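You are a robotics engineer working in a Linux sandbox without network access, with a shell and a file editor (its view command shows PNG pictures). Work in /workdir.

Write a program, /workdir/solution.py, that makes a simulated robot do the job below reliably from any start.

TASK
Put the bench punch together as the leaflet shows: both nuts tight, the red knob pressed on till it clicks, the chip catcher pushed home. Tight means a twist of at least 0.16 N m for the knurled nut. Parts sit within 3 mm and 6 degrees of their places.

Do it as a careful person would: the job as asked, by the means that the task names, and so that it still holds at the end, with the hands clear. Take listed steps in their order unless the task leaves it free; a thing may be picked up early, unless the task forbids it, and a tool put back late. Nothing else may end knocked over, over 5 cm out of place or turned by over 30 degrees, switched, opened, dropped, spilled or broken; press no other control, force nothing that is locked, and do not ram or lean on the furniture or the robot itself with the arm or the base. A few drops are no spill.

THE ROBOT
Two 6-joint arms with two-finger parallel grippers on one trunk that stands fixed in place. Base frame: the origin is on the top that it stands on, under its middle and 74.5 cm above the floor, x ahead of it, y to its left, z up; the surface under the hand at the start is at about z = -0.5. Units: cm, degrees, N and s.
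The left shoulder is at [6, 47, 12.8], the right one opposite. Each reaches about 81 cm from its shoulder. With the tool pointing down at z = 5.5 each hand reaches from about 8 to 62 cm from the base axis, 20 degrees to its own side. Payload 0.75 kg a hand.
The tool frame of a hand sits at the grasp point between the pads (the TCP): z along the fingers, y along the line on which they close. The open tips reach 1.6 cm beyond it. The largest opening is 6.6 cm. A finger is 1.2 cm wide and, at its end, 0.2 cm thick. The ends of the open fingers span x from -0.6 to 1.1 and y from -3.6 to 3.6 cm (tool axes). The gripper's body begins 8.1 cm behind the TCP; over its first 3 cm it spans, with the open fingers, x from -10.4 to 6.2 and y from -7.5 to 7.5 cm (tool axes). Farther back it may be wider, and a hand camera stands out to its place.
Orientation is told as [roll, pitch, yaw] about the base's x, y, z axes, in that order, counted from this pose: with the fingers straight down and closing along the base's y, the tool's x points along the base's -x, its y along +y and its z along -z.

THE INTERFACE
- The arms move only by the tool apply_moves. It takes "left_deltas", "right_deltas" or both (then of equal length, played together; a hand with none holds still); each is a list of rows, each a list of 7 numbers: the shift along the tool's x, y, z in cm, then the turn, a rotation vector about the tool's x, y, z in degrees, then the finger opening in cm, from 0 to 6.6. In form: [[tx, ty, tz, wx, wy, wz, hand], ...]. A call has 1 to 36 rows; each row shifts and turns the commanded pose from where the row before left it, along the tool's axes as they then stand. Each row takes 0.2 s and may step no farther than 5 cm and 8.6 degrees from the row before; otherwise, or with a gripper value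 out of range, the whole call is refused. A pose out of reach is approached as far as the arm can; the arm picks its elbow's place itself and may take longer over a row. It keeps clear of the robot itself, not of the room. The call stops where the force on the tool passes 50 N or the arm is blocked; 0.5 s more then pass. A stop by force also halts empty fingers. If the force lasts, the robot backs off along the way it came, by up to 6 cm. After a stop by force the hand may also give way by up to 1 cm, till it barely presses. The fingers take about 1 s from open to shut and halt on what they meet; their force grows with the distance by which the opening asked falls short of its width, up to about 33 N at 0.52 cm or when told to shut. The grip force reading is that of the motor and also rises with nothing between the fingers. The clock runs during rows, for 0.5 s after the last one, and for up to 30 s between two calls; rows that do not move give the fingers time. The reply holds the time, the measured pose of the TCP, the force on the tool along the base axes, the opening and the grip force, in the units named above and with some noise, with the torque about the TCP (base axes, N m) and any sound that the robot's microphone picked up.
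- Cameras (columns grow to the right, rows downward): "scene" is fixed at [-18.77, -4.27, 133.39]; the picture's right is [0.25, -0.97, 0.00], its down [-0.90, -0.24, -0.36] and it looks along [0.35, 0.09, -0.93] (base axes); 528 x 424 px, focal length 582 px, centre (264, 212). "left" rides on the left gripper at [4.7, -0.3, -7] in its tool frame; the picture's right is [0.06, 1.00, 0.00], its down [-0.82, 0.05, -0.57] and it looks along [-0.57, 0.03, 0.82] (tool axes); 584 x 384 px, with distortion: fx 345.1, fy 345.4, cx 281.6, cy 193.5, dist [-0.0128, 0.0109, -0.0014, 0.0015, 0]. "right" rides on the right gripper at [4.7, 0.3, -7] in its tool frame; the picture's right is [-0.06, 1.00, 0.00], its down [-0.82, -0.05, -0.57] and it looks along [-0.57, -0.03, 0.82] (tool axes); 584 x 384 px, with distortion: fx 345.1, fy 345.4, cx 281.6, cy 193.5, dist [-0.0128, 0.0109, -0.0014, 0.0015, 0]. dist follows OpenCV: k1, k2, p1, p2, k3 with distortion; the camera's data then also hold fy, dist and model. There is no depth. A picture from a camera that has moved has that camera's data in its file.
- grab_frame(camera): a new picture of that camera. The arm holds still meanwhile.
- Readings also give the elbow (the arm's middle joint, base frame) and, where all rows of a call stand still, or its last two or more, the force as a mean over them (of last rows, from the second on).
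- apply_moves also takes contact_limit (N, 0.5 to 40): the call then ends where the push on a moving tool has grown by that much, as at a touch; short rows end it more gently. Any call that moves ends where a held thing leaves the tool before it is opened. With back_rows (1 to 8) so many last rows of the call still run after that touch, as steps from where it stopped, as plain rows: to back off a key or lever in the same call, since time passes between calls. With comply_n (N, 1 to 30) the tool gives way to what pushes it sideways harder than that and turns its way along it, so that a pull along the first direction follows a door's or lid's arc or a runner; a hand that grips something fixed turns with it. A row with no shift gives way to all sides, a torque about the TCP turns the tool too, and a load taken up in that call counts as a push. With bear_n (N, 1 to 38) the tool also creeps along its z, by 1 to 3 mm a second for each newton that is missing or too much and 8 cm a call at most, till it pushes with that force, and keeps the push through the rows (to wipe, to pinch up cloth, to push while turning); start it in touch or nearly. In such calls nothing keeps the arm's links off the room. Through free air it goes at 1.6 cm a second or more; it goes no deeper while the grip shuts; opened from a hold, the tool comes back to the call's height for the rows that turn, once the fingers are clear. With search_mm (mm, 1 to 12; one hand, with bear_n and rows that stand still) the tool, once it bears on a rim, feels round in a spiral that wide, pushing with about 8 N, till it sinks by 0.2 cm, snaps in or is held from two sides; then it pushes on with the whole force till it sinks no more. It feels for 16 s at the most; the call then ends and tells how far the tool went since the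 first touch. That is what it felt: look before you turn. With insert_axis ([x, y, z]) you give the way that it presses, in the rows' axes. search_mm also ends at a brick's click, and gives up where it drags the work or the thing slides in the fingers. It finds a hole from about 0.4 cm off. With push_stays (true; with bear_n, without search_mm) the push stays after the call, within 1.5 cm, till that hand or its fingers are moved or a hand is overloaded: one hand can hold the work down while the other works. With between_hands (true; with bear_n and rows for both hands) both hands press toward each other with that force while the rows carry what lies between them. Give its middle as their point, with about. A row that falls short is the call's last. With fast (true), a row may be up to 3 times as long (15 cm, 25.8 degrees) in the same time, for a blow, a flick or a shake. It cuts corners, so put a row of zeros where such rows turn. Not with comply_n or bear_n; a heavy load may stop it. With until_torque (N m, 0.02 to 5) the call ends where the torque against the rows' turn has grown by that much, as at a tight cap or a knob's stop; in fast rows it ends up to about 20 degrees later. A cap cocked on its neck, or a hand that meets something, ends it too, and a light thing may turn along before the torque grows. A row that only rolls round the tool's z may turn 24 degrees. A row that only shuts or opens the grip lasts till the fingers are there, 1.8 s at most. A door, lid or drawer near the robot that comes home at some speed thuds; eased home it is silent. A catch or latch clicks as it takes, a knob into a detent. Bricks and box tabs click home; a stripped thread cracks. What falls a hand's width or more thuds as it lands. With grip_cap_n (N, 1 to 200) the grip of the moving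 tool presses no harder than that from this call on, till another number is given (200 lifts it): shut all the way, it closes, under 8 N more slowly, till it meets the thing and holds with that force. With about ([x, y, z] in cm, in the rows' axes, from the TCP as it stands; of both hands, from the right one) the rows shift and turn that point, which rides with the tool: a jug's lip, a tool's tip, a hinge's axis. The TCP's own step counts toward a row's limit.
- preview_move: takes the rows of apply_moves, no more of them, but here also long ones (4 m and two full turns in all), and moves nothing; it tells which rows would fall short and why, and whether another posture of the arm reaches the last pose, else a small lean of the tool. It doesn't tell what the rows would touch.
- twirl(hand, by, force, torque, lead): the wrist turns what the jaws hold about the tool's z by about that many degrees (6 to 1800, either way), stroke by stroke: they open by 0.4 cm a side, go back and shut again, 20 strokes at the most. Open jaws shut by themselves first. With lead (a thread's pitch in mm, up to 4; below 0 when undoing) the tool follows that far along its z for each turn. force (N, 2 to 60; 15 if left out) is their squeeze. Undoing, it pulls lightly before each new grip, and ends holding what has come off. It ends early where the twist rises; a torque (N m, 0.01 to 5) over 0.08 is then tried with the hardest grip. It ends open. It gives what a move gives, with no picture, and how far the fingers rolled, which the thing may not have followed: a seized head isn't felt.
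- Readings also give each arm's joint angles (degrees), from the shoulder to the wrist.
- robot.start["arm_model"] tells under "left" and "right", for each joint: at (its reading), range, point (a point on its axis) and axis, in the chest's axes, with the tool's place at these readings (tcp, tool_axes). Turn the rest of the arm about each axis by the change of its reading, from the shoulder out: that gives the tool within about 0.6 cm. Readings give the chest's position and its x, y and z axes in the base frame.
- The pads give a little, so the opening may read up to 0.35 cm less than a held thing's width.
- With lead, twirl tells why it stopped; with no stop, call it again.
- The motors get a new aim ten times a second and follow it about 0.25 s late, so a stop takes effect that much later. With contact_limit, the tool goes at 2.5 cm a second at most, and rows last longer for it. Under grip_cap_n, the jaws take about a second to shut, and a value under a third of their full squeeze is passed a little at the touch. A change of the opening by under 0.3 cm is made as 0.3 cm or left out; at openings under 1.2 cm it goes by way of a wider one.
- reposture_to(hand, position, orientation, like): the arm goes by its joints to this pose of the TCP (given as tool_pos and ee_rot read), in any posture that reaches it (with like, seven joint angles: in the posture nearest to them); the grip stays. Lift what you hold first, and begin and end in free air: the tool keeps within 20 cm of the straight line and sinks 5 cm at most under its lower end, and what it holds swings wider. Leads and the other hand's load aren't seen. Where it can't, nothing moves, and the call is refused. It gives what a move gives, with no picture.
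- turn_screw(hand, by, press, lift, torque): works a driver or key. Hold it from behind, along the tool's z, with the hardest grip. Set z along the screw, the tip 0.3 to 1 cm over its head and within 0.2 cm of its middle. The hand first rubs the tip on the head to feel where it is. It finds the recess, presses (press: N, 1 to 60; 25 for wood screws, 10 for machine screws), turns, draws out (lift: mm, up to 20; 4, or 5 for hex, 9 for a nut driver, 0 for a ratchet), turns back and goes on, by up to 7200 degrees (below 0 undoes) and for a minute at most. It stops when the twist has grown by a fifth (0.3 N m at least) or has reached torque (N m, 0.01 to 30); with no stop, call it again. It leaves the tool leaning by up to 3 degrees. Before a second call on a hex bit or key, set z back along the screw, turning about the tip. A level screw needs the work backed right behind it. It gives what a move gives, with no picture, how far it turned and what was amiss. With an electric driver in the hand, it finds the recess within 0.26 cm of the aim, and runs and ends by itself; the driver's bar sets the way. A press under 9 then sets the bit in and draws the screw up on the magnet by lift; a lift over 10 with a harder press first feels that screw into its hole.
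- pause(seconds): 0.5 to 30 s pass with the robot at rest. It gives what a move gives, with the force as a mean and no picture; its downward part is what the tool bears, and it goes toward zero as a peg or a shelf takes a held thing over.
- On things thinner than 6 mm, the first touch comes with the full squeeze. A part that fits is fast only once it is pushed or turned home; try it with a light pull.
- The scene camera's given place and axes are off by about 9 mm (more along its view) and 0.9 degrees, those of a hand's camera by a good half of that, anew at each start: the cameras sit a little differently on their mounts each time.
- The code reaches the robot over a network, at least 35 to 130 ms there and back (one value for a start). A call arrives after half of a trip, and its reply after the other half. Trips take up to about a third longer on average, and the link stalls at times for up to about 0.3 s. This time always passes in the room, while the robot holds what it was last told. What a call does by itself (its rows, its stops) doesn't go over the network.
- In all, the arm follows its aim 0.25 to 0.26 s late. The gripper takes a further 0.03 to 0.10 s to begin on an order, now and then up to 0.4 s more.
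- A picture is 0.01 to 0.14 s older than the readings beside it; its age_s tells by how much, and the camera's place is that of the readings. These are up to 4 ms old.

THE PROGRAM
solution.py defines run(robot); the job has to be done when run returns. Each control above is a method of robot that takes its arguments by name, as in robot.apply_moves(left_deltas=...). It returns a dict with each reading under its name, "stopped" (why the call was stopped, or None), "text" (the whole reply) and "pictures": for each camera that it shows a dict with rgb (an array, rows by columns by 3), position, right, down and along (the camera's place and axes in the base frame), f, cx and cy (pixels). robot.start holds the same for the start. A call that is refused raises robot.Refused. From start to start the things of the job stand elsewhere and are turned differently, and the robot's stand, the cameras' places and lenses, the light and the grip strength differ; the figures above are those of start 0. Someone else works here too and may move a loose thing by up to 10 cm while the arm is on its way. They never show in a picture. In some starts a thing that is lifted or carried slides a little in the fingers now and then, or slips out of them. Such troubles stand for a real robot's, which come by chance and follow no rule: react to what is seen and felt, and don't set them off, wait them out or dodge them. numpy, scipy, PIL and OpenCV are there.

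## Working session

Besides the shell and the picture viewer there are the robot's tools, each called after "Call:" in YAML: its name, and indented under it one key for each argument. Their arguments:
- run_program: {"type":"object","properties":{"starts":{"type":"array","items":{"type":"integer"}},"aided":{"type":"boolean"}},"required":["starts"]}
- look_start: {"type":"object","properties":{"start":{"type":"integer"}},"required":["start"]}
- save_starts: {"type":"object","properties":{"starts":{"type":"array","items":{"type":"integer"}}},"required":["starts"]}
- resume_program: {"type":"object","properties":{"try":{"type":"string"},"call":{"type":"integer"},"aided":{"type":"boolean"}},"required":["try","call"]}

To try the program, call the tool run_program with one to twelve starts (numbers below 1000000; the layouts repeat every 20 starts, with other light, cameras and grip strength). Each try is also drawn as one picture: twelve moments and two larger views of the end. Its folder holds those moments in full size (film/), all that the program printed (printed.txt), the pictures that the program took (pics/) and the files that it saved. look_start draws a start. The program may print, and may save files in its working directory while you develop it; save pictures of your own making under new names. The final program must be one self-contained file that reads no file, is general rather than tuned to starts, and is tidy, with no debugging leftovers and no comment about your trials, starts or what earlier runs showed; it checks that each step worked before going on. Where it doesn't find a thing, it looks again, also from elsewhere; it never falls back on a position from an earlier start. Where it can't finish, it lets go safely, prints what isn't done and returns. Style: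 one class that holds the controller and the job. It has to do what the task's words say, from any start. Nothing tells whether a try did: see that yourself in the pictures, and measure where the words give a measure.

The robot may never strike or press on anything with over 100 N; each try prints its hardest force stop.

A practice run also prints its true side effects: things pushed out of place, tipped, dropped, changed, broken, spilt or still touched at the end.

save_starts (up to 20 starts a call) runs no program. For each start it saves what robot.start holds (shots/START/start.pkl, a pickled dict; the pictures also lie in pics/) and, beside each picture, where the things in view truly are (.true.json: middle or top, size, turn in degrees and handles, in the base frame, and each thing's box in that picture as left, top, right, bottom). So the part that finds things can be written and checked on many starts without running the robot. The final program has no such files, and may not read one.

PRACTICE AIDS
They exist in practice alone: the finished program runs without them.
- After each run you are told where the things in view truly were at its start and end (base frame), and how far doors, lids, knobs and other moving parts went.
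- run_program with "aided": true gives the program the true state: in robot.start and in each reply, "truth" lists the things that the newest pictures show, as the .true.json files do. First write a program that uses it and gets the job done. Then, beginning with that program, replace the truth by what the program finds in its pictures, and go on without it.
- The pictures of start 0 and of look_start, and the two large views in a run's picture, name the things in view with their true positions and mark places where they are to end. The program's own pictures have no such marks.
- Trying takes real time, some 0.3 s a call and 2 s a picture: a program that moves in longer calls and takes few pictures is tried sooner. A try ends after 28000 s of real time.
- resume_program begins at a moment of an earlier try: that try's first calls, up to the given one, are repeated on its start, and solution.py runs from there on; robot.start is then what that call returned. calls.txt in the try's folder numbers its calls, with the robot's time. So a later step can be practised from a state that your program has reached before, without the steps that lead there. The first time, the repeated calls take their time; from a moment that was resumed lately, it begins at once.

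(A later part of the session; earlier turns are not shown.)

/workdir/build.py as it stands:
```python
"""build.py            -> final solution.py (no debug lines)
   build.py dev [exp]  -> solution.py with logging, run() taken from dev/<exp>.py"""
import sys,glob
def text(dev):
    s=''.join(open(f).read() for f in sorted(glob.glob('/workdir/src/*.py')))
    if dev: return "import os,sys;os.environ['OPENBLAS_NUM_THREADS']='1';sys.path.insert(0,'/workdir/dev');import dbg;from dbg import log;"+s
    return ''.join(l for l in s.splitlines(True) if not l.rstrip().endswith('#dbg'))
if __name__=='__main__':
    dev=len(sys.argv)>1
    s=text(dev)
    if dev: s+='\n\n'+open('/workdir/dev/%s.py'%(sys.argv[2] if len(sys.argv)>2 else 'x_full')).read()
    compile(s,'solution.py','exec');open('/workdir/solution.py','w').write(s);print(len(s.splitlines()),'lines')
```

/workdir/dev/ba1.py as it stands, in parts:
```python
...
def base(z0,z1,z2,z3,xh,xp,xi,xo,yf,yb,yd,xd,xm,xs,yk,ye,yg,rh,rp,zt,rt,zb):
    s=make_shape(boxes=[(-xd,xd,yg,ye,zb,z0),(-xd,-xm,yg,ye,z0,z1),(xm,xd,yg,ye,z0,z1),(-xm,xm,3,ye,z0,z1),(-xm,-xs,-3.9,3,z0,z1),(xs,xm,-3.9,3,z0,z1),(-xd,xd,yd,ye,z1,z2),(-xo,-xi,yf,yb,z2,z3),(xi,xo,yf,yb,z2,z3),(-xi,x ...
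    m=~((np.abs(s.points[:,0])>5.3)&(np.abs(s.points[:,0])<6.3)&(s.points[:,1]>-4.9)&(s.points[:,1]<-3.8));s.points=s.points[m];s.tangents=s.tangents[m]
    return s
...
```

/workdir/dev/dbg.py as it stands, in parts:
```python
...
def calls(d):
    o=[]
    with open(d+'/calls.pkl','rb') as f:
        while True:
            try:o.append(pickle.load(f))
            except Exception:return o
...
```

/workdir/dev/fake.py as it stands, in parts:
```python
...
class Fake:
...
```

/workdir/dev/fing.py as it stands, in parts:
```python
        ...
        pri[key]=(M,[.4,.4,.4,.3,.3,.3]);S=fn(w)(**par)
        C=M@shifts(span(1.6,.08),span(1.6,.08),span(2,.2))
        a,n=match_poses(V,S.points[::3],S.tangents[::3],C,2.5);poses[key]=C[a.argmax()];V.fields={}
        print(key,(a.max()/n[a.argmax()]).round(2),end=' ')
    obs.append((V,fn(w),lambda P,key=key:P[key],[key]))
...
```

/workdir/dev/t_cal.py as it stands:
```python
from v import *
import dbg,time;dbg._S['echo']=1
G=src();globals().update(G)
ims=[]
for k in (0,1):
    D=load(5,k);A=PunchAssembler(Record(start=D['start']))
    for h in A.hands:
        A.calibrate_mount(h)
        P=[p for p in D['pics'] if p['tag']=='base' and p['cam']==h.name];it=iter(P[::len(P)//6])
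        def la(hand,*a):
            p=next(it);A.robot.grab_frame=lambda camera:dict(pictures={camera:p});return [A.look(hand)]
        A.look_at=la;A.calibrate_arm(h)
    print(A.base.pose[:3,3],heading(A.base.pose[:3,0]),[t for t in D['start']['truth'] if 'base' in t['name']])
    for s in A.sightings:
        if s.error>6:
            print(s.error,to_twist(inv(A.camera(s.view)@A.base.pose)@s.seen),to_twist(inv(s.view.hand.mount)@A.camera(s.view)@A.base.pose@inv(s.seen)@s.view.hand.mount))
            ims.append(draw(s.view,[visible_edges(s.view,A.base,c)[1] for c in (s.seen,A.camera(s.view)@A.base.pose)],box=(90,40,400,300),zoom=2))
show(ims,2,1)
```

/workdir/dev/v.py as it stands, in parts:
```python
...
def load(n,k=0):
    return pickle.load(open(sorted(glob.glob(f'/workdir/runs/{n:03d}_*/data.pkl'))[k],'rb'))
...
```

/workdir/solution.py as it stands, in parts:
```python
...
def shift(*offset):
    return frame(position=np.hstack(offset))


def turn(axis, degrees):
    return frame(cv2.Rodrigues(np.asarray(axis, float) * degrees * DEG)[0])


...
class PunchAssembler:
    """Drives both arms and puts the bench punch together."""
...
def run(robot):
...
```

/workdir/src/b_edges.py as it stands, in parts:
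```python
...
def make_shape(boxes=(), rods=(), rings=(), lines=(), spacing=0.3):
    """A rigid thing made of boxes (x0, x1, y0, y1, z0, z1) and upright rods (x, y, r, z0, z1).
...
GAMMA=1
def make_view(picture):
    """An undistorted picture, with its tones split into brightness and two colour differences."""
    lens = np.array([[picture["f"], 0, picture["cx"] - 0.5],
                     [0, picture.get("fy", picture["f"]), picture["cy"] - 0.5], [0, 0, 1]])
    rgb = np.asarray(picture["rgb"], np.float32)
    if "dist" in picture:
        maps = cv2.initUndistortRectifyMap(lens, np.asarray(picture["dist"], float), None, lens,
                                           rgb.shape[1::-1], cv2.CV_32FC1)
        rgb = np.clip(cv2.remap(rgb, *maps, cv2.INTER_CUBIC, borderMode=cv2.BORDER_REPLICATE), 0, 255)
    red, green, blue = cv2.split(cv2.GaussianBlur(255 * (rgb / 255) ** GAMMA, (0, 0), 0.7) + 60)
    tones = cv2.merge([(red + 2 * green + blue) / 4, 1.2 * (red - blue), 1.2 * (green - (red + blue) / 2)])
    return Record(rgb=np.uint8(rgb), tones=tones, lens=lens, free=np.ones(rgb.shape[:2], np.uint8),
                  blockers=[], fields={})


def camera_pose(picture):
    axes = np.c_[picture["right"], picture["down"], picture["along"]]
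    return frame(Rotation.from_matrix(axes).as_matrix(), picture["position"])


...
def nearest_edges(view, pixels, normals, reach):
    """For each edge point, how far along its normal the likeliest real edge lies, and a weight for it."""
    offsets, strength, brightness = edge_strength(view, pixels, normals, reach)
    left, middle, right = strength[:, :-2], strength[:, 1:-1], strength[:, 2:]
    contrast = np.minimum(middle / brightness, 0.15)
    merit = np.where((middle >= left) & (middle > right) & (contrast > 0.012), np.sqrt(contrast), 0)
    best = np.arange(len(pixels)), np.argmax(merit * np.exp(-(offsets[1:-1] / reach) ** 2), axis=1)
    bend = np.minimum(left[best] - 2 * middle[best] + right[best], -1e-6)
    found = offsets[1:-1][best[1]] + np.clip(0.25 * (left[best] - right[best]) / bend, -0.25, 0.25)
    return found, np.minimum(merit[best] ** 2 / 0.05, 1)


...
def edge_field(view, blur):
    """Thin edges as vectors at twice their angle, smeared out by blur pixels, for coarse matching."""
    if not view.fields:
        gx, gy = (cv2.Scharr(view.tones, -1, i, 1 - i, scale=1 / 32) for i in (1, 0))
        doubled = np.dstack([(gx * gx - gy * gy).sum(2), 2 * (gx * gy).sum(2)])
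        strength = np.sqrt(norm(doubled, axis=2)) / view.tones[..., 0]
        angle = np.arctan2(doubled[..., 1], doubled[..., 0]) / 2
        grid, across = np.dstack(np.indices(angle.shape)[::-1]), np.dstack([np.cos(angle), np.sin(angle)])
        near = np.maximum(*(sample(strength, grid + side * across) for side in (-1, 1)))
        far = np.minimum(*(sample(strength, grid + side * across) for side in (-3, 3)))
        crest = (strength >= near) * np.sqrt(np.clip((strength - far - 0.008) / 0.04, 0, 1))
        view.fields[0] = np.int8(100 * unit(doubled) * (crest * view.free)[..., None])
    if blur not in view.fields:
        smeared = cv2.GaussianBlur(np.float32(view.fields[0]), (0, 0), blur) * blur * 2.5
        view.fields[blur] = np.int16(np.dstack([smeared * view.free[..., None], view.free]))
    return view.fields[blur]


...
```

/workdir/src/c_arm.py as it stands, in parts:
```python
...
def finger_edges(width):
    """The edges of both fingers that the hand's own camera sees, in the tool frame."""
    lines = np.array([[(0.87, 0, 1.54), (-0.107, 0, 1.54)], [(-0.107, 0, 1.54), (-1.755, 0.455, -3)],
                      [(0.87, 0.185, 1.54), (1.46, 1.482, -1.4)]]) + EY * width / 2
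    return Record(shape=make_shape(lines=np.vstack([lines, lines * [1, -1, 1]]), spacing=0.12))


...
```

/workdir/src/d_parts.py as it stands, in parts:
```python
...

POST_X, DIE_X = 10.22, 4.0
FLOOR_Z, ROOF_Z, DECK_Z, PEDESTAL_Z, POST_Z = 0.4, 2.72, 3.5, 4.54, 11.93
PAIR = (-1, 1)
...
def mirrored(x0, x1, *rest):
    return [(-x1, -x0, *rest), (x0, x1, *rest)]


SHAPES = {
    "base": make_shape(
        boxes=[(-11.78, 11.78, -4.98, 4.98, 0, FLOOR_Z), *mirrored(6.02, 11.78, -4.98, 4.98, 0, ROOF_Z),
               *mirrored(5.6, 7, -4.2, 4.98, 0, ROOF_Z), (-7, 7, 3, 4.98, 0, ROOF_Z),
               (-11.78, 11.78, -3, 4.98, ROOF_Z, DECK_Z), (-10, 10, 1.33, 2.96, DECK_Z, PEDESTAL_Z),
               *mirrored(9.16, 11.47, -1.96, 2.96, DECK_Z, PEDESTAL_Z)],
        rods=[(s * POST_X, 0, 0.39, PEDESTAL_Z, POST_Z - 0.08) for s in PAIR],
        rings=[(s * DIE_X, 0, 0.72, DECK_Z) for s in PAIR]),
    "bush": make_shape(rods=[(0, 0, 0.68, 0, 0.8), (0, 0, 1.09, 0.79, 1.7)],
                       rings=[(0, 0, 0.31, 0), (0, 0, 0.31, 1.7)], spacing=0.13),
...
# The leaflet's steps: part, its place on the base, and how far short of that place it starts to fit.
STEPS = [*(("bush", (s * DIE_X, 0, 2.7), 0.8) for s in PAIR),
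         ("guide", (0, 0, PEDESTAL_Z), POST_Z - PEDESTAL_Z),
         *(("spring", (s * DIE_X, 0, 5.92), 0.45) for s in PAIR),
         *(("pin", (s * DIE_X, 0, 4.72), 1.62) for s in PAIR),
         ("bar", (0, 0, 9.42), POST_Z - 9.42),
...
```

View /workdir/tmp/a.png

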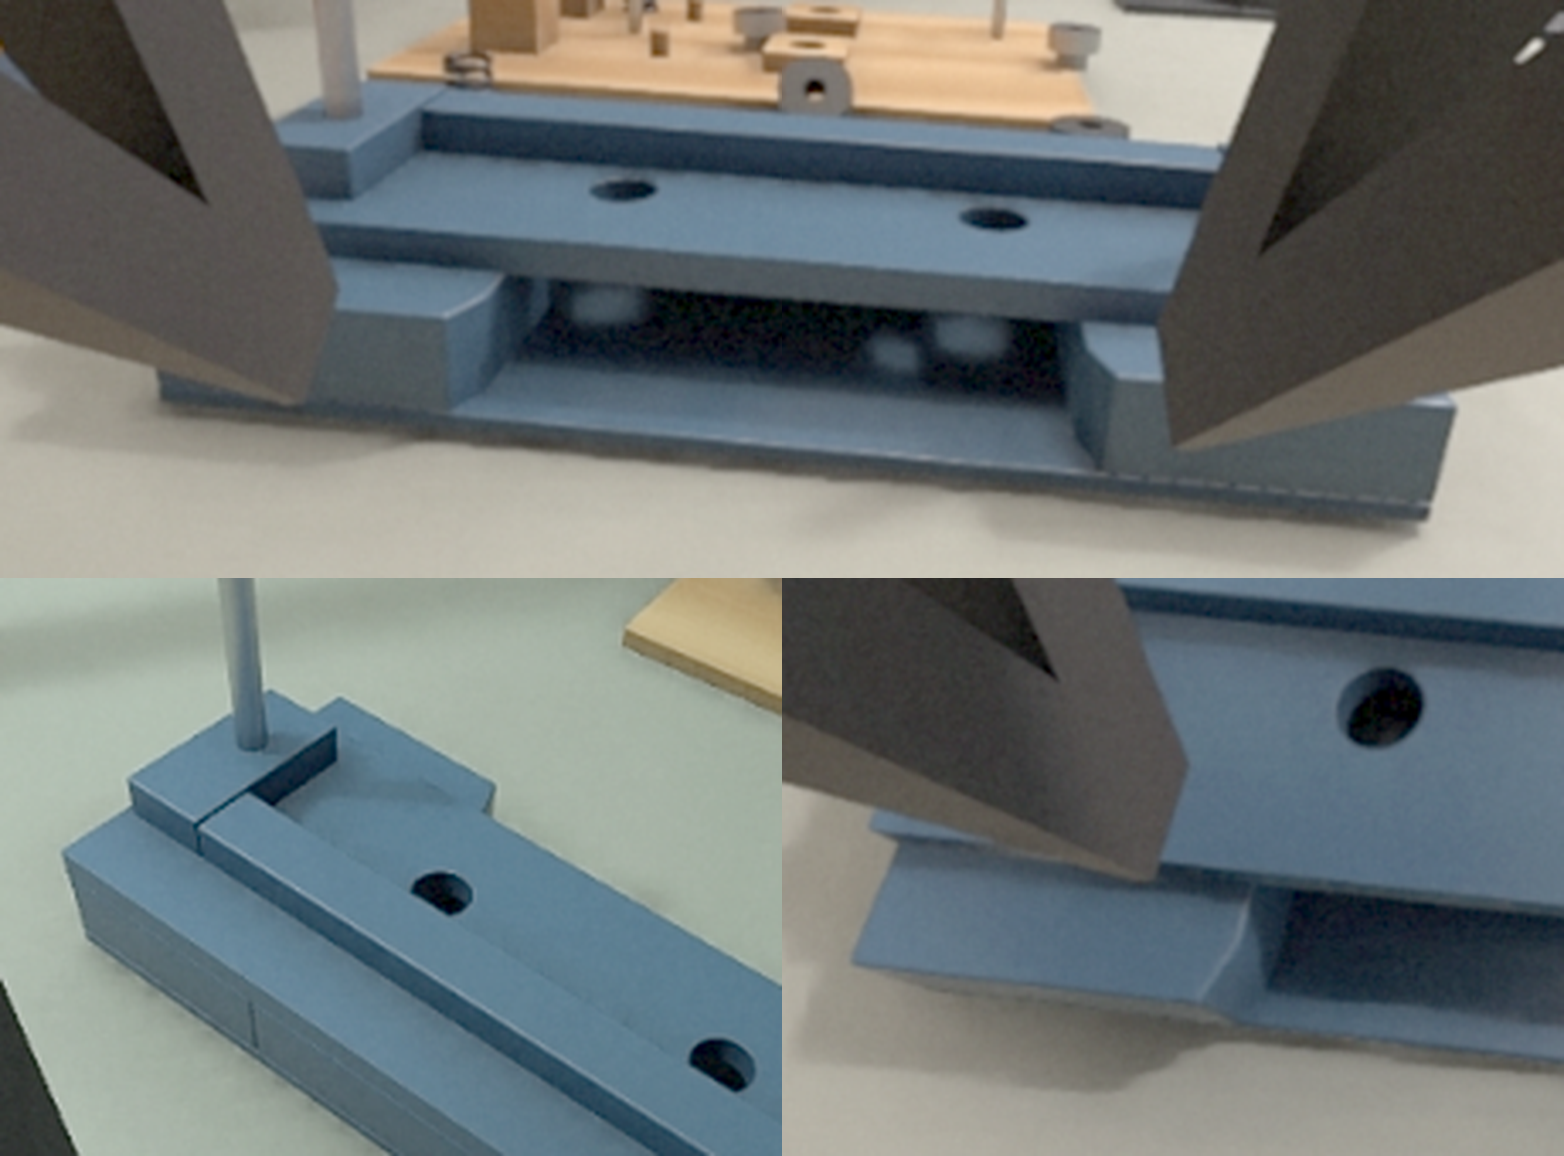

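```bash
cd /workdir && python3 - <<'EOF'
p='src/b_edges.py';s=open(p).read()
s=s.replace("GAMMA=1\n","")
s=s.replace("with its tones split into brightness and two colour differences","with its tones in linear light: brightness and two colour differences")
s=s.replace("cv2.split(cv2.GaussianBlur(255 * (rgb / 255) ** GAMMA, (0, 0), 0.7) + 60)","cv2.split(cv2.GaussianBlur(rgb ** 2, (0, 0), 0.7))")
s=s.replace("contrast = np.minimum(middle / brightness, 0.15)","contrast = np.minimum(as_contrast(middle, brightness), 0.15)")
s=s.replace("strength = np.sqrt(norm(doubled, axis=2)) / view.tones[..., 0]","strength = as_contrast(np.sqrt(norm(doubled, axis=2)), view.tones[..., 0])")
s=s.replace("def camera_pose(",'''def as_contrast(change, brightness):
    """A change of tone scaled so that edges in the shade count as much as those in the light."""
    level = np.sqrt(brightness + 25)
    return change / (2 * level * (level + 60))


def camera_pose(''')
open(p,'w').write(s)
p='src/d_parts.py';s=open(p).read()
a=s.index('    "base": make_shape(');b=s.index('    "bush": make')
s=s[:a]+'''    "base": make_shape(
        boxes=[(-11.8, 11.8, -5, 5, 0.22, FLOOR_Z), *mirrored(6.04, 11.8, -5, 5, 0.4, ROOF_Z),
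               *mirrored(5.65, 7, -3.95, 4.9, 0.4, ROOF_Z), (-7, 7, 3.5, 5, 0.4, ROOF_Z),
               (-11.8, 11.8, -2.98, 5, ROOF_Z, DECK_Z), (-10, 10, 1.36, 2.97, DECK_Z, PEDESTAL_Z),
               *mirrored(9.14, 11.54, -1.98, 2.97, DECK_Z, PEDESTAL_Z)],
        rods=[(s * POST_X, 0, 0.395, PEDESTAL_Z, POST_Z - 0.05) for s in PAIR],
        rings=[(s * DIE_X, 0, 0.76, DECK_Z) for s in PAIR]),
'''+s[b:]
s=s.replace("POST_X, DIE_X = 10.22, 4.0","POST_X, DIE_X = 10.2, 4.0").replace("0.4, 2.72, 3.5, 4.54, 11.93","0.52, 2.52, 3.4, 4.49, 11.92")
s=s.replace("0, 2.7), 0.8)","0, 2.6), 0.8)").replace("5.92","5.9").replace("4.72), 1.62","4.7), 1.6").replace("9.42","9.4").replace("10.52","10.5")
open(p,'w').write(s)
EOF
cd dev && sed -i 's/C=M@shifts(span(1.6,.08),span(1.6,.08),span(2,.2))/C=lattice(span(1.6,.08),span(1.6,.08),span(2.4,.2))/; s/a,n=match_poses(V,S.points\[::3\],S.tangents\[::3\],C,2.5);poses\[key\]=C\[a.argmax()\]/a,n=match_shifts(V,apply(M,S.points[::3]),S.tangents[::3]@M[:3,:3].T,C,2.5);poses[key]=shift(C[a.argmax()])@M/; s/print(key,(a.max/print((a.max/' fing.py && python3 fing.py; python3 t_cal.py | grep -v sight
```

```text
0.89 0.88 0.86 0.93 0.82 0.91 0.84 0.83 0.87 0.82 0.88 0.82 0.78 0.84 0.83 0.77 0.77 0.81 0.8 0.86 0.82 0.89 0.85 0.84 0.89 0.85 0.88 0.87 0.83 0.86 0.85 0.92 0.85 0.88 0.82 0.94 0.82 0.89 0.88 0.84 mad 0.095 in 1.0 xa=0.870, xb=-0.118, zt=1.559, g=-0.012, gb=-0.005, gc=0.446, xc1=-1.764, xc2=-1.771, t=0.211, yd1=1.491, yd2=1.488, xe=1.466, zh=0.200, xh=-0.050
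[ 0.148 -0.006 -0.003 -0.006 -0.006 -0.033] [0.339 0.343 0.642 0.211 0.318 0.285] [0.953 0.9   2.122 0.483 0.71  0.72 ]
[[-0.577  0.217  0.457  0.432 -0.71   0.088]
 [ 0.314 -0.17   1.246 -0.122 -0.165  0.023]
 [ 0.241 -0.245 -2.122 -0.158  0.422 -0.577]
 [-0.102  0.035 -0.354  0.064 -0.436 -0.101]]
given [ 4.708 -0.047 -7.012] [0.098 0.202 0.119]
true [ 4.706  0.101 -7.011] [0.449 0.462 0.497] [ 3.751 -0.783 -8.262] [ 5.659  0.846 -5.861]
{(345.1, 281.6, 193.5)}
   0     0    2 calibrated left [-0.00 0.13 -0.15 -0.89 -1.09 -1.36] -0.48 [1.13 0.85 0.36 1.58 0.73 0.99]
   0     0    3 calibrated right [-0.13 0.15 -0.20 -0.76 0.51 2.04] -0.54 [1.13 0.89 0.30 1.51 0.63 1.11 0.50 0.72 0.80 0.74 1.19 0.40]
[31.363  4.991 -0.54 ] 177.94124402978034 [{'name': 'bench punch base', 'centre': [31.2, 5.2, 5.4], 'size': [23.6, 10.0, 11.9], 'yaw': 178.0, 'tilt': 0, 'foot_top_z': [-0.5, 11.4]}]
   0     0    5 calibrated left [-0.00 0.18 -0.17 1.84 0.49 3.29] -0.18 [2.04 1.28 0.87 2.09 1.15 0.84]
   0     0    6 calibrated right [0.58 0.55 -0.90 -0.72 0.09 -1.38] -0.16 [2.37 1.16 0.68 2.45 1.23 0.93 1.44 0.97 1.12 1.01 2.31 1.44]
[28.352  2.544 -0.16 ] -76.25519919247172 [{'name': 'bench punch base', 'centre': [28.4, 2.4, 5.8], 'size': [23.6, 10.0, 11.9], 'yaw': -77.0, 'tilt': 0, 'foot_top_z': [-0.2, 11.8]}]Traceback (most recent call last):
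  File "/workdir/dev/t_cal.py", line 18, in <module>
    show(ims,2,1)
    ~~~~^^^^^^^^^
  File "/workdir/dev/v.py", line 15, in show
    mont(o,out,cols,scale)
    ~~~~^^^^^^^^^^^^^^^^^^
  File "/workdir/mont.py", line 8, in mont
    w=max(i.width for i in ims);h=max(i.height for i in ims)
ValueError: max() iterable argument is empty
```

```bash
cd /workdir && python3 - <<'EOF'
p='src/c_arm.py';s=open(p).read()
s=s.replace('''[[(0.87, 0, 1.54), (-0.107, 0, 1.54)], [(-0.107, 0, 1.54), (-1.755, 0.455, -3)],
                      [(0.87, 0.185, 1.54), (1.46, 1.482, -1.4)]]''','''[[(0.87, -0.01, 1.56), (-0.118, -0.01, 1.56)], [(-0.118, -0.015, 1.56), (-1.768, 0.446, -3)],
                      [(0.87, 0.2, 1.56), (1.466, 1.49, -1.4)]]''')
open(p,'w').write(s)
EOF
python3 build.py dev x_aid && mkdir -p tmp/f_start7 && cd tmp/f_start7 && rm -f log.txt && python3 -c "
import sys;sys.path.insert(0,'/workdir/dev')
from fake import *
import solution as S,json
def cal(A,h):
    b=json.load(open('/workdir/shots/7/pics/000_scene.true.json'))['things'][0]
    A.base.pose=S.shift(b['centre'][:2],b['foot_top_z'][0])@S.turn(S.EZ,b['yaw']);A.table=b['foot_top_z'][0];A.adjust=lambda:0;old(A,h)
old=S.PunchAssembler.calibrate_arm;S.PunchAssembler.calibrate_arm=cal
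S.PunchAssembler.match=lambda A,s,v,p,*a:[(0,p[0])]
S.run(Fake(7,vars(S)))
"; grep -v -e sight -e '    ' log.txt | head -70; tail -12 log.txt
```

```text
967 lines
EXC
  File "/workdir/solution.py", line 965, in run
  File "/workdir/solution.py", line 947, in mate
  File "/workdir/solution.py", line 915, in truth
TypeError: 'NoneType' object is not iterable

  49    96    3 Traceback (most recent call last):
  File "/workdir/solution.py", line 965, in run
    mate(A,h,part,seat,entry,[(.1,0),(0,.1),(-.2,0),(0,-.2)] if n==1 else [(.2,.1,5)] if n==0 and k==13 else ())
    ~~~~^^^^^^^^^^^^^^^^^^^^^^^^^^^^^^^^^^^^^^^^^^^^^^^^^^^^^^^^^^^^^^^^^^^^^^^^^^^^^^^^^^^^^^^^^^^^^^^^^^^^^^^^
  File "/workdir/solution.py", line 947, in mate
    base=A.gauge(h);rep('seen');log('truth',truth(A,part.kind))
                                            ~~~~~^^^^^^^^^^^^^
  File "/workdir/solution.py", line 915, in truth
    return [(np.round(apply(inv(A.base.pose),t['centre']),2),t['tilt']) for t in A.robot.last if dbg.KIND[t['name']]==kind]
                                                                                 ^^^^^^^^^^^^
TypeError: 'NoneType' object is not iterable
```

```bash
cd /workdir && sed -i "s/for t in A.robot.last if dbg.KIND/for t in A.robot.last or [] if dbg.KIND/; s/np.round(apply(inv(A.base.pose),t\['centre'\]),2),t/np.round(apply(inv(A.base.pose),t['centre']),2).tolist(),t/" dev/x_aid.py && python3 build.py dev x_aid && cat > dev/t_fake.py <<'EOF'
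import sys;sys.path.insert(0,'/workdir/dev')
from fake import *
import solution as S,json
k=int(sys.argv[1]);os.makedirs(f'/workdir/tmp/f_start{k}',exist_ok=True);os.chdir(f'/workdir/tmp/f_start{k}');open('log.txt','w')
def cal(A,h):
    b=json.load(open(f'/workdir/shots/{k}/pics/000_scene.true.json'))['things'][0]
    A.base.pose=S.shift(b['centre'][:2],b['foot_top_z'][0])@S.turn(S.EZ,b['yaw']);A.table=b['foot_top_z'][0];A.adjust=lambda:0;old(A,h)
old=S.PunchAssembler.calibrate_arm;S.PunchAssembler.calibrate_arm=cal
S.PunchAssembler.match=lambda A,s,v,p,*a:[(0,p[0])]
S.run(Fake(k,vars(S)))
EOF
for k in 7 0 13 14 16 17; do python3 dev/t_fake.py $k; grep -e plan -e Error -e calibrated tmp/f_start$k/log.txt | cut -c1-90; done
```

```text
967 lines
  13    28    1 calibrated left [0.00 0.00 0.00 0.00 0.00 0.00] -0.60 []
  26    61    2 calibrated right [0.00 0.00 0.00 0.00 0.00 0.00] -0.60 []
  30    67    3 plan bush (np.float64(2.332194502854234), 0)
  58   110    4 plan bush (np.float64(1.8676881431213221), 0)
 105   167    5 plan guide (np.float64(1.5571984125687484), 0)
 136   210    7 plan spring (np.float64(0.28141886951829986), 15)
 162   239    8 plan spring (np.float64(0.00038697646719420246), 0)
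 188   269    9 plan pin (np.float64(0.8272348306330173), 15)
 216   297   10 plan pin (np.float64(0.18260062817574035), 0)
 245   333   11 plan bar (np.float64(0.07835591091708818), 0)
  13    29    1 calibrated left [0.00 0.00 0.00 0.00 0.00 0.00] -0.50 []
  26    61    2 calibrated right [0.00 0.00 0.00 0.00 0.00 0.00] -0.50 []
  30    68    3 plan bush (np.float64(3.671487909071304), -15)
  58   107    4 plan bush (np.float64(2.1482983788732346), 0)
 105   167    5 plan guide (np.float64(1.557662986718044), 0)
 136   211    6 plan spring (np.float64(0.28151363401956897), 15)
 162   240    7 plan spring (np.float64(0.28172006835233854), 15)
 184   266    8 plan pin (np.float64(0.8637203590142407), 15)
 212   300   10 plan pin (np.float64(0.8272076686283283), 15)
 241   336   10 plan bar (np.float64(0.08009908367707383), 0)
EXC
  13    27    1 calibrated left [0.00 0.00 0.00 0.00 0.00 0.00] -0.20 []
  26    60    2 calibrated right [0.00 0.00 0.00 0.00 0.00 0.00] -0.20 []
  30    67    3 plan bush (np.float64(1.9087023833169443), 0)
  62   108    5 plan bush (np.float64(1.8925630971358536), 0)
 109   165    6 plan guide (inf,)
    log('plan',part.kind,best[:2]);_,_,g,t1,t2=best
ValueError: not enough values to unpack (expected 5, got 1)
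EXC
  13    27    1 calibrated left [0.00 0.00 0.00 0.00 0.00 0.00] -0.90 []
  26    61    2 calibrated right [0.00 0.00 0.00 0.00 0.00 0.00] -0.90 []
  30    68    3 plan bush (np.float64(1.863550105637352), 0)
  61   105    5 plan bush (np.float64(1.8695667661151052), 0)
 108   163    5 plan guide (inf,)
    log('plan',part.kind,best[:2]);_,_,g,t1,t2=best
ValueError: not enough values to unpack (expected 5, got 1)
EXC
  13    27    1 calibrated left [0.00 0.00 0.00 0.00 0.00 0.00] -0.90 []
  26    61    2 calibrated right [0.00 0.00 0.00 0.00 0.00 0.00] -0.90 []
  30    67    3 plan bush (np.float64(1.8896106099906453), 0)
  61   104    5 plan bush (np.float64(1.8736091868225937), 0)
 108   160    6 plan guide (inf,)
    log('plan',part.kind,best[:2]);_,_,g,t1,t2=best
ValueError: not enough values to unpack (expected 5, got 1)
EXC
  13    26    1 calibrated left [0.00 0.00 0.00 0.00 0.00 0.00] -0.70 []
  26    59    2 calibrated right [0.00 0.00 0.00 0.00 0.00 0.00] -0.70 []
  30    67    4 plan bush (np.float64(1.8545315617830158), 0)
  61    98    5 plan bush (np.float64(1.9248644760541858), 0)
 108   153    6 plan guide (inf,)
    log('plan',part.kind,best[:2]);_,_,g,t1,t2=best
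ValueError: not enough values to unpack (expected 5, got 1)
```

Call:
run_program:
  starts: [0,7,15,19,27,13]
  aided: true

```text
start 0: the program ran to its end; ended at 443 s after 357 calls; force stops 0; side effects: none; picture: runs/009_start0/film.png
truly, at the start (base frame, cm): bench punch base middle [31.2, 5.2, 5.4], turned 178.0 degrees; chip catcher middle [26.9, 46.1, 1.2], turned -37.0 degrees; guide block middle [45.5, 35.6, 2.2], turned -88.0 degrees; press bar middle [37.9, 35.2, 2.3], turned -88.0 degrees; die bush middle [22.0, -19.5, 1.1], turned -13.0 degrees; punch spring middle [41.4, -25.4, 1.5], turned -176.0 degrees; cutter pin middle [24.7, -24.1, 2.6], turned -132.0 degrees; die bush middle [35.0, -19.0, 1.2], turned 79.0 degrees; punch spring middle [43.8, -9.1, 0.7], turned 133.0 degrees; cutter pin middle [40.6, -20.7, 2.6], turned 80.0 degrees; knurled nut middle [22.7, -9.1, 0.2], turned -113.0 degrees; knurled nut middle [32.1, -11.3, 0.6], turned 56.0 degrees; palm knob middle [26.6, 29.7, 1.6], turned 29.0 degrees; punch parts board middle [35.2, -20.6, 1.3], turned -92.0 degrees; punch bar board middle [35.7, 35.1, 0.4], turned -88.0 degrees; punch leaflet middle [62.3, 17.1, 12.7], turned -92.0 degrees
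truly, at the end (base frame, cm): bench punch base middle [31.1, 5.1, 5.4], turned 179.0 degrees; chip catcher middle [26.9, 46.1, 1.2], turned -37.0 degrees; guide block middle [31.1, 5.2, 5.0], turned -1.0 degrees; press bar middle [37.9, 35.2, 2.3], turned -88.0 degrees; cutter pin middle [35.0, 5.1, 6.6], turned 88.0 degrees; punch spring middle [30.8, 12.9, 0.3], turned 156.0 degrees; cutter pin middle [40.6, -20.7, 2.6], turned 80.0 degrees; knurled nut middle [15.2, -4.1, 0.2], turned -116.0 degrees; knurled nut middle [32.1, -11.3, 0.6], turned 56.0 degrees; palm knob middle [26.6, 29.7, 1.6], turned 29.0 degrees; punch parts board middle [35.2, -20.5, 1.3], turned -92.0 degrees; punch bar board middle [35.7, 35.1, 0.4], turned -88.0 degrees; punch leaflet middle [62.3, 17.1, 12.7], turned -92.0 degrees
EXC

start 7: the program ran to its end; ended at 489 s after 402 calls; force stops 0; side effects: none; picture: runs/009_start7/film.png
truly, at the start (base frame, cm): bench punch base middle [29.4, 2.9, 5.3], turned -177.0 degrees; chip catcher middle [20.5, 38.1, 1.1], turned -122.0 degrees; guide block middle [41.4, 30.7, 2.1], turned -89.0 degrees; press bar middle [33.8, 30.6, 2.2], turned -89.0 degrees; die bush middle [23.8, -26.4, 1.0], turned 137.0 degrees; punch spring middle [21.1, -18.5, 1.4], turned -30.0 degrees; cutter pin middle [36.1, -19.6, 2.5], turned 167.0 degrees; die bush middle [34.9, -24.9, 1.0], turned 172.0 degrees; punch spring middle [36.9, -28.7, 1.4], turned 153.0 degrees; cutter pin middle [42.5, -26.5, 2.5], turned 79.0 degrees; knurled nut middle [25.3, -14.6, 0.9], turned -120.0 degrees; knurled nut middle [36.7, -14.1, 0.9], turned 77.0 degrees; palm knob middle [21.9, 20.5, 1.5], turned 65.0 degrees; punch parts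 board middle [34.5, -21.7, 1.2], turned -88.0 degrees; punch bar board middle [31.6, 30.6, 0.3], turned -89.0 degrees; punch leaflet middle [58.9, 9.8, 12.6], turned -85.0 degrees
truly, at the end (base frame, cm): bench punch base middle [29.4, 2.9, 5.3], turned -177.0 degrees; chip catcher middle [20.5, 38.1, 1.1], turned -122.0 degrees; guide block middle [29.4, 2.8, 4.9], turned 3.0 degrees; press bar middle [29.3, 2.8, 9.9], turned 3.0 degrees; knurled nut middle [25.3, -14.6, 0.9], turned -120.0 degrees; knurled nut middle [36.7, -14.1, 0.9], turned 77.0 degrees; palm knob middle [21.9, 20.5, 1.5], turned 65.0 degrees; punch parts board middle [34.5, -21.7, 1.2], turned -88.0 degrees; punch leaflet middle [58.9, 9.8, 12.6], turned -85.0 degrees; punch bar board middle [31.6, 30.6, 0.3], turned -89.0 degrees

start 15: the program ran to its end; ended at 453 s after 302 calls; force stops 0; side effects: none; picture: runs/009_start15/film.png
truly, at the start (base frame, cm): bench punch base middle [28.5, 3.1, 5.3], turned 178.0 degrees; chip catcher middle [23.9, 34.1, 1.1], turned -25.0 degrees; guide block middle [42.0, 29.5, 2.1], turned -90.0 degrees; press bar middle [34.4, 29.5, 2.2], turned -90.0 degrees; die bush middle [37.4, -14.9, 1.0], turned 87.0 degrees; punch spring middle [22.9, -20.6, 1.4], turned -83.0 degrees; cutter pin middle [37.6, -20.8, 2.5], turned -39.0 degrees; die bush middle [18.9, -20.8, 1.0], turned 23.0 degrees; punch spring middle [34.2, -29.3, 1.4], turned 6.0 degrees; cutter pin middle [39.4, -26.5, 2.5], turned 22.0 degrees; knurled nut middle [29.6, -13.9, 0.5], turned 15.0 degrees; knurled nut middle [18.1, -27.1, 0.4], turned -30.0 degrees; palm knob middle [25.2, 15.6, 1.1], turned -15.0 degrees; punch bar board middle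 [32.2, 29.5, 0.3], turned -90.0 degrees; punch parts board middle [32.3, -23.0, 1.2], turned -90.0 degrees; punch leaflet middle [57.2, 1.5, 12.6], turned -90.0 degrees
truly, at the end (base frame, cm): bench punch base middle [28.5, 3.1, 5.3], turned 177.0 degrees; chip catcher middle [23.9, 34.1, 1.1], turned -25.0 degrees; guide block middle [28.5, 3.0, 4.9], turned -3.0 degrees; press bar middle [28.5, 3.1, 9.9], turned -3.0 degrees; punch spring middle [32.6, 2.7, 6.5], turned -78.0 degrees; punch spring middle [24.5, 3.2, 6.5], turned 45.0 degrees; knurled nut middle [29.6, -13.9, 0.5], turned 15.0 degrees; knurled nut middle [18.1, -27.1, 0.4], turned -29.0 degrees; palm knob middle [25.2, 15.6, 1.1], turned -15.0 degrees; punch leaflet middle [57.2, 1.5, 12.6], turned -90.0 degrees; punch parts board middle [32.3, -23.0, 1.2], turned -90.0 degrees; punch bar board middle [32.2, 29.5, 0.3], turned -90.0 degrees

start 19: the program ran to its end; ended at 166 s after 101 calls; force stops 0; side effects: none; picture: runs/009_start19/film.png
truly, at the start (base frame, cm): bench punch base middle [31.7, 3.6, 5.3], turned 154.0 degrees; chip catcher middle [28.0, 41.5, 1.0], turned 113.0 degrees; guide block middle [47.9, 41.0, 1.8], turned 72.0 degrees; press bar middle [38.4, 33.5, 2.2], turned -95.0 degrees; die bush middle [27.3, -22.3, 1.0], turned 151.0 degrees; punch spring middle [32.1, -11.7, 1.3], turned -54.0 degrees; cutter pin middle [38.6, -27.1, 2.5], turned -104.0 degrees; die bush middle [32.3, -23.2, 1.0], turned 172.0 degrees; punch spring middle [42.0, -11.4, 1.3], turned -129.0 degrees; cutter pin middle [41.9, -17.7, 2.5], turned 92.0 degrees; knurled nut middle [23.3, -9.7, 0.8], turned 41.0 degrees; knurled nut middle [19.8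, -20.0, 0.8], turned -65.0 degrees; punch parts board middle [32.5, -18.5, 1.1], turned -96.0 degrees; punch bar board middle [36.2, 33.7, 0.2], turned -95.0 degrees; punch leaflet middle [60.6, 0.7, 12.6], turned -93.0 degrees
truly, at the end (base frame, cm): bench punch base middle [31.7, 3.4, 5.3], turned 154.0 degrees; chip catcher middle [28.0, 41.5, 1.0], turned 113.0 degrees; guide block middle [47.9, 41.0, 1.8], turned 72.0 degrees; press bar middle [38.4, 33.5, 2.2], turned -95.0 degrees; die bush middle [28.1, 5.3, 2.8], turned -139.0 degrees; punch spring middle [32.1, -11.7, 1.3], turned -54.0 degrees; cutter pin middle [38.5, -27.2, 2.5], turned -104.0 degrees; die bush middle [35.3, 1.7, 2.8], turned -116.0 degrees; punch spring middle [42.0, -11.4, 1.3], turned -129.0 degrees; cutter pin middle [41.8, -17.8, 2.5], turned 92.0 degrees; knurled nut middle [23.3, -9.7, 0.8], turned 41.0 degrees; knurled nut middle [19.7, -20.0, 0.8], turned -65.0 degrees; palm knob middle [25.3, 23.9, 1.5], turned 5.0 degrees; punch bar board middle [36.2, 33.7, 0.2], turned -95.0 degrees; punch parts board middle [32.5, -18.5, 1.1], turned -96.0 degrees
EXC

start 27: the program ran to its end; ended at 445 s after 324 calls; force stops 0; side effects: none; picture: runs/009_start27/film.png
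truly, at the start (base frame, cm): bench punch base middle [29.4, 2.9, 5.3], turned -177.0 degrees; chip catcher middle [20.5, 38.1, 1.1], turned -122.0 degrees; guide block middle [41.4, 30.7, 2.1], turned -89.0 degrees; press bar middle [33.8, 30.6, 2.2], turned -89.0 degrees; die bush middle [23.8, -26.4, 1.0], turned 137.0 degrees; punch spring middle [21.1, -18.5, 1.4], turned -30.0 degrees; cutter pin middle [36.1, -19.6, 2.5], turned 167.0 degrees; die bush middle [34.9, -24.9, 1.0], turned 172.0 degrees; punch spring middle [36.9, -28.7, 1.4], turned 153.0 degrees; cutter pin middle [42.5, -26.5, 2.5], turned 79.0 degrees; knurled nut middle [25.3, -14.6, 0.9], turned -120.0 degrees; knurled nut middle [36.7, -14.1, 0.9], turned 77.0 degrees; palm knob middle [21.9, 20.5, 1.5], turned 65.0 degrees; punch parts board middle [34.5, -21.7, 1.2], turned -88.0 degrees; punch bar board middle [31.6, 30.6, 0.3], turned -89.0 degrees; punch leaflet middle [58.9, 9.8, 12.6], turned -85.0 degrees
truly, at the end (base frame, cm): bench punch base middle [29.4, 2.9, 5.3], turned -177.0 degrees; chip catcher middle [20.5, 38.1, 1.1], turned -122.0 degrees; guide block middle [29.4, 2.9, 4.9], turned 4.0 degrees; press bar middle [29.3, 2.8, 9.9], turned 4.0 degrees; knurled nut middle [36.6, -14.1, 0.9], turned 77.0 degrees; palm knob middle [21.9, 20.5, 1.5], turned 65.0 degrees; punch parts board middle [34.4, -21.7, 1.2], turned -88.0 degrees; punch leaflet middle [58.9, 9.8, 12.6], turned -85.0 degrees; punch bar board middle [31.6, 30.6, 0.3], turned -89.0 degrees

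start 13: the program ran to its end; ended at 183 s after 108 calls; force stops 0; side effects: none; picture: runs/009_start13/film.png
truly, at the start (base frame, cm): bench punch base middle [27.7, -5.5, 5.8], turned 92.0 degrees; chip catcher middle [19.3, 28.9, 1.5], turned 172.0 degrees; guide block middle [37.9, 35.2, 2.1], turned -94.0 degrees; press bar middle [30.9, 24.4, 2.6], turned -81.0 degrees; die bush middle [43.7, -22.2, 1.4], turned -175.0 degrees; punch spring middle [43.4, -30.6, 1.8], turned -48.0 degrees; cutter pin middle [29.8, -33.5, 2.9], turned 151.0 degrees; die bush middle [28.2, -38.5, 1.4], turned -81.0 degrees; punch spring middle [23.3, -29.1, 1.8], turned -6.0 degrees; cutter pin middle [37.2, -22.9, 2.9], turned -47.0 degrees; knurled nut middle [28.8, -29.2, 1.3], turned -34.0 degrees; knurled nut middle [41.8, -37.4, 1.3], turned -73.0 degrees; palm knob middle [22.1, 19.0, 1.9], turned -159.0 degrees; punch parts board middle [36.5, -30.2, 1.6], turned -83.0 degrees; punch bar board middle [28.7, 24.1, 0.7], turned -81.0 degrees; punch leaflet middle [59.7, -4.2, 13.0], turned -84.0 degrees
truly, at the end (base frame, cm): bench punch base middle [27.7, -5.5, 5.8], turned 92.0 degrees; chip catcher middle [19.3, 28.9, 1.5], turned 172.0 degrees; guide block middle [37.9, 35.2, 2.1], turned -94.0 degrees; press bar middle [30.9, 24.4, 2.6], turned -81.0 degrees; die bush middle [27.8, -9.5, 3.2], turned 112.0 degrees; punch spring middle [43.4, -30.6, 1.8], turned -48.0 degrees; cutter pin middle [29.8, -33.5, 2.9], turned 151.0 degrees; die bush middle [27.6, -1.5, 3.2], turned -107.0 degrees; punch spring middle [23.3, -29.1, 1.8], turned -6.0 degrees; cutter pin middle [37.2, -22.9, 2.9], turned -47.0 degrees; knurled nut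 middle [28.8, -29.2, 1.3], turned -34.0 degrees; knurled nut middle [41.8, -37.4, 1.3], turned -73.0 degrees; palm knob middle [22.1, 19.0, 1.9], turned -159.0 degrees; punch bar board middle [28.7, 24.1, 0.7], turned -81.0 degrees; punch parts board middle [36.5, -30.2, 1.6], turned -83.0 degrees; punch leaflet middle [59.7, -4.2, 13.0], turned -84.0 degrees
EXC
```

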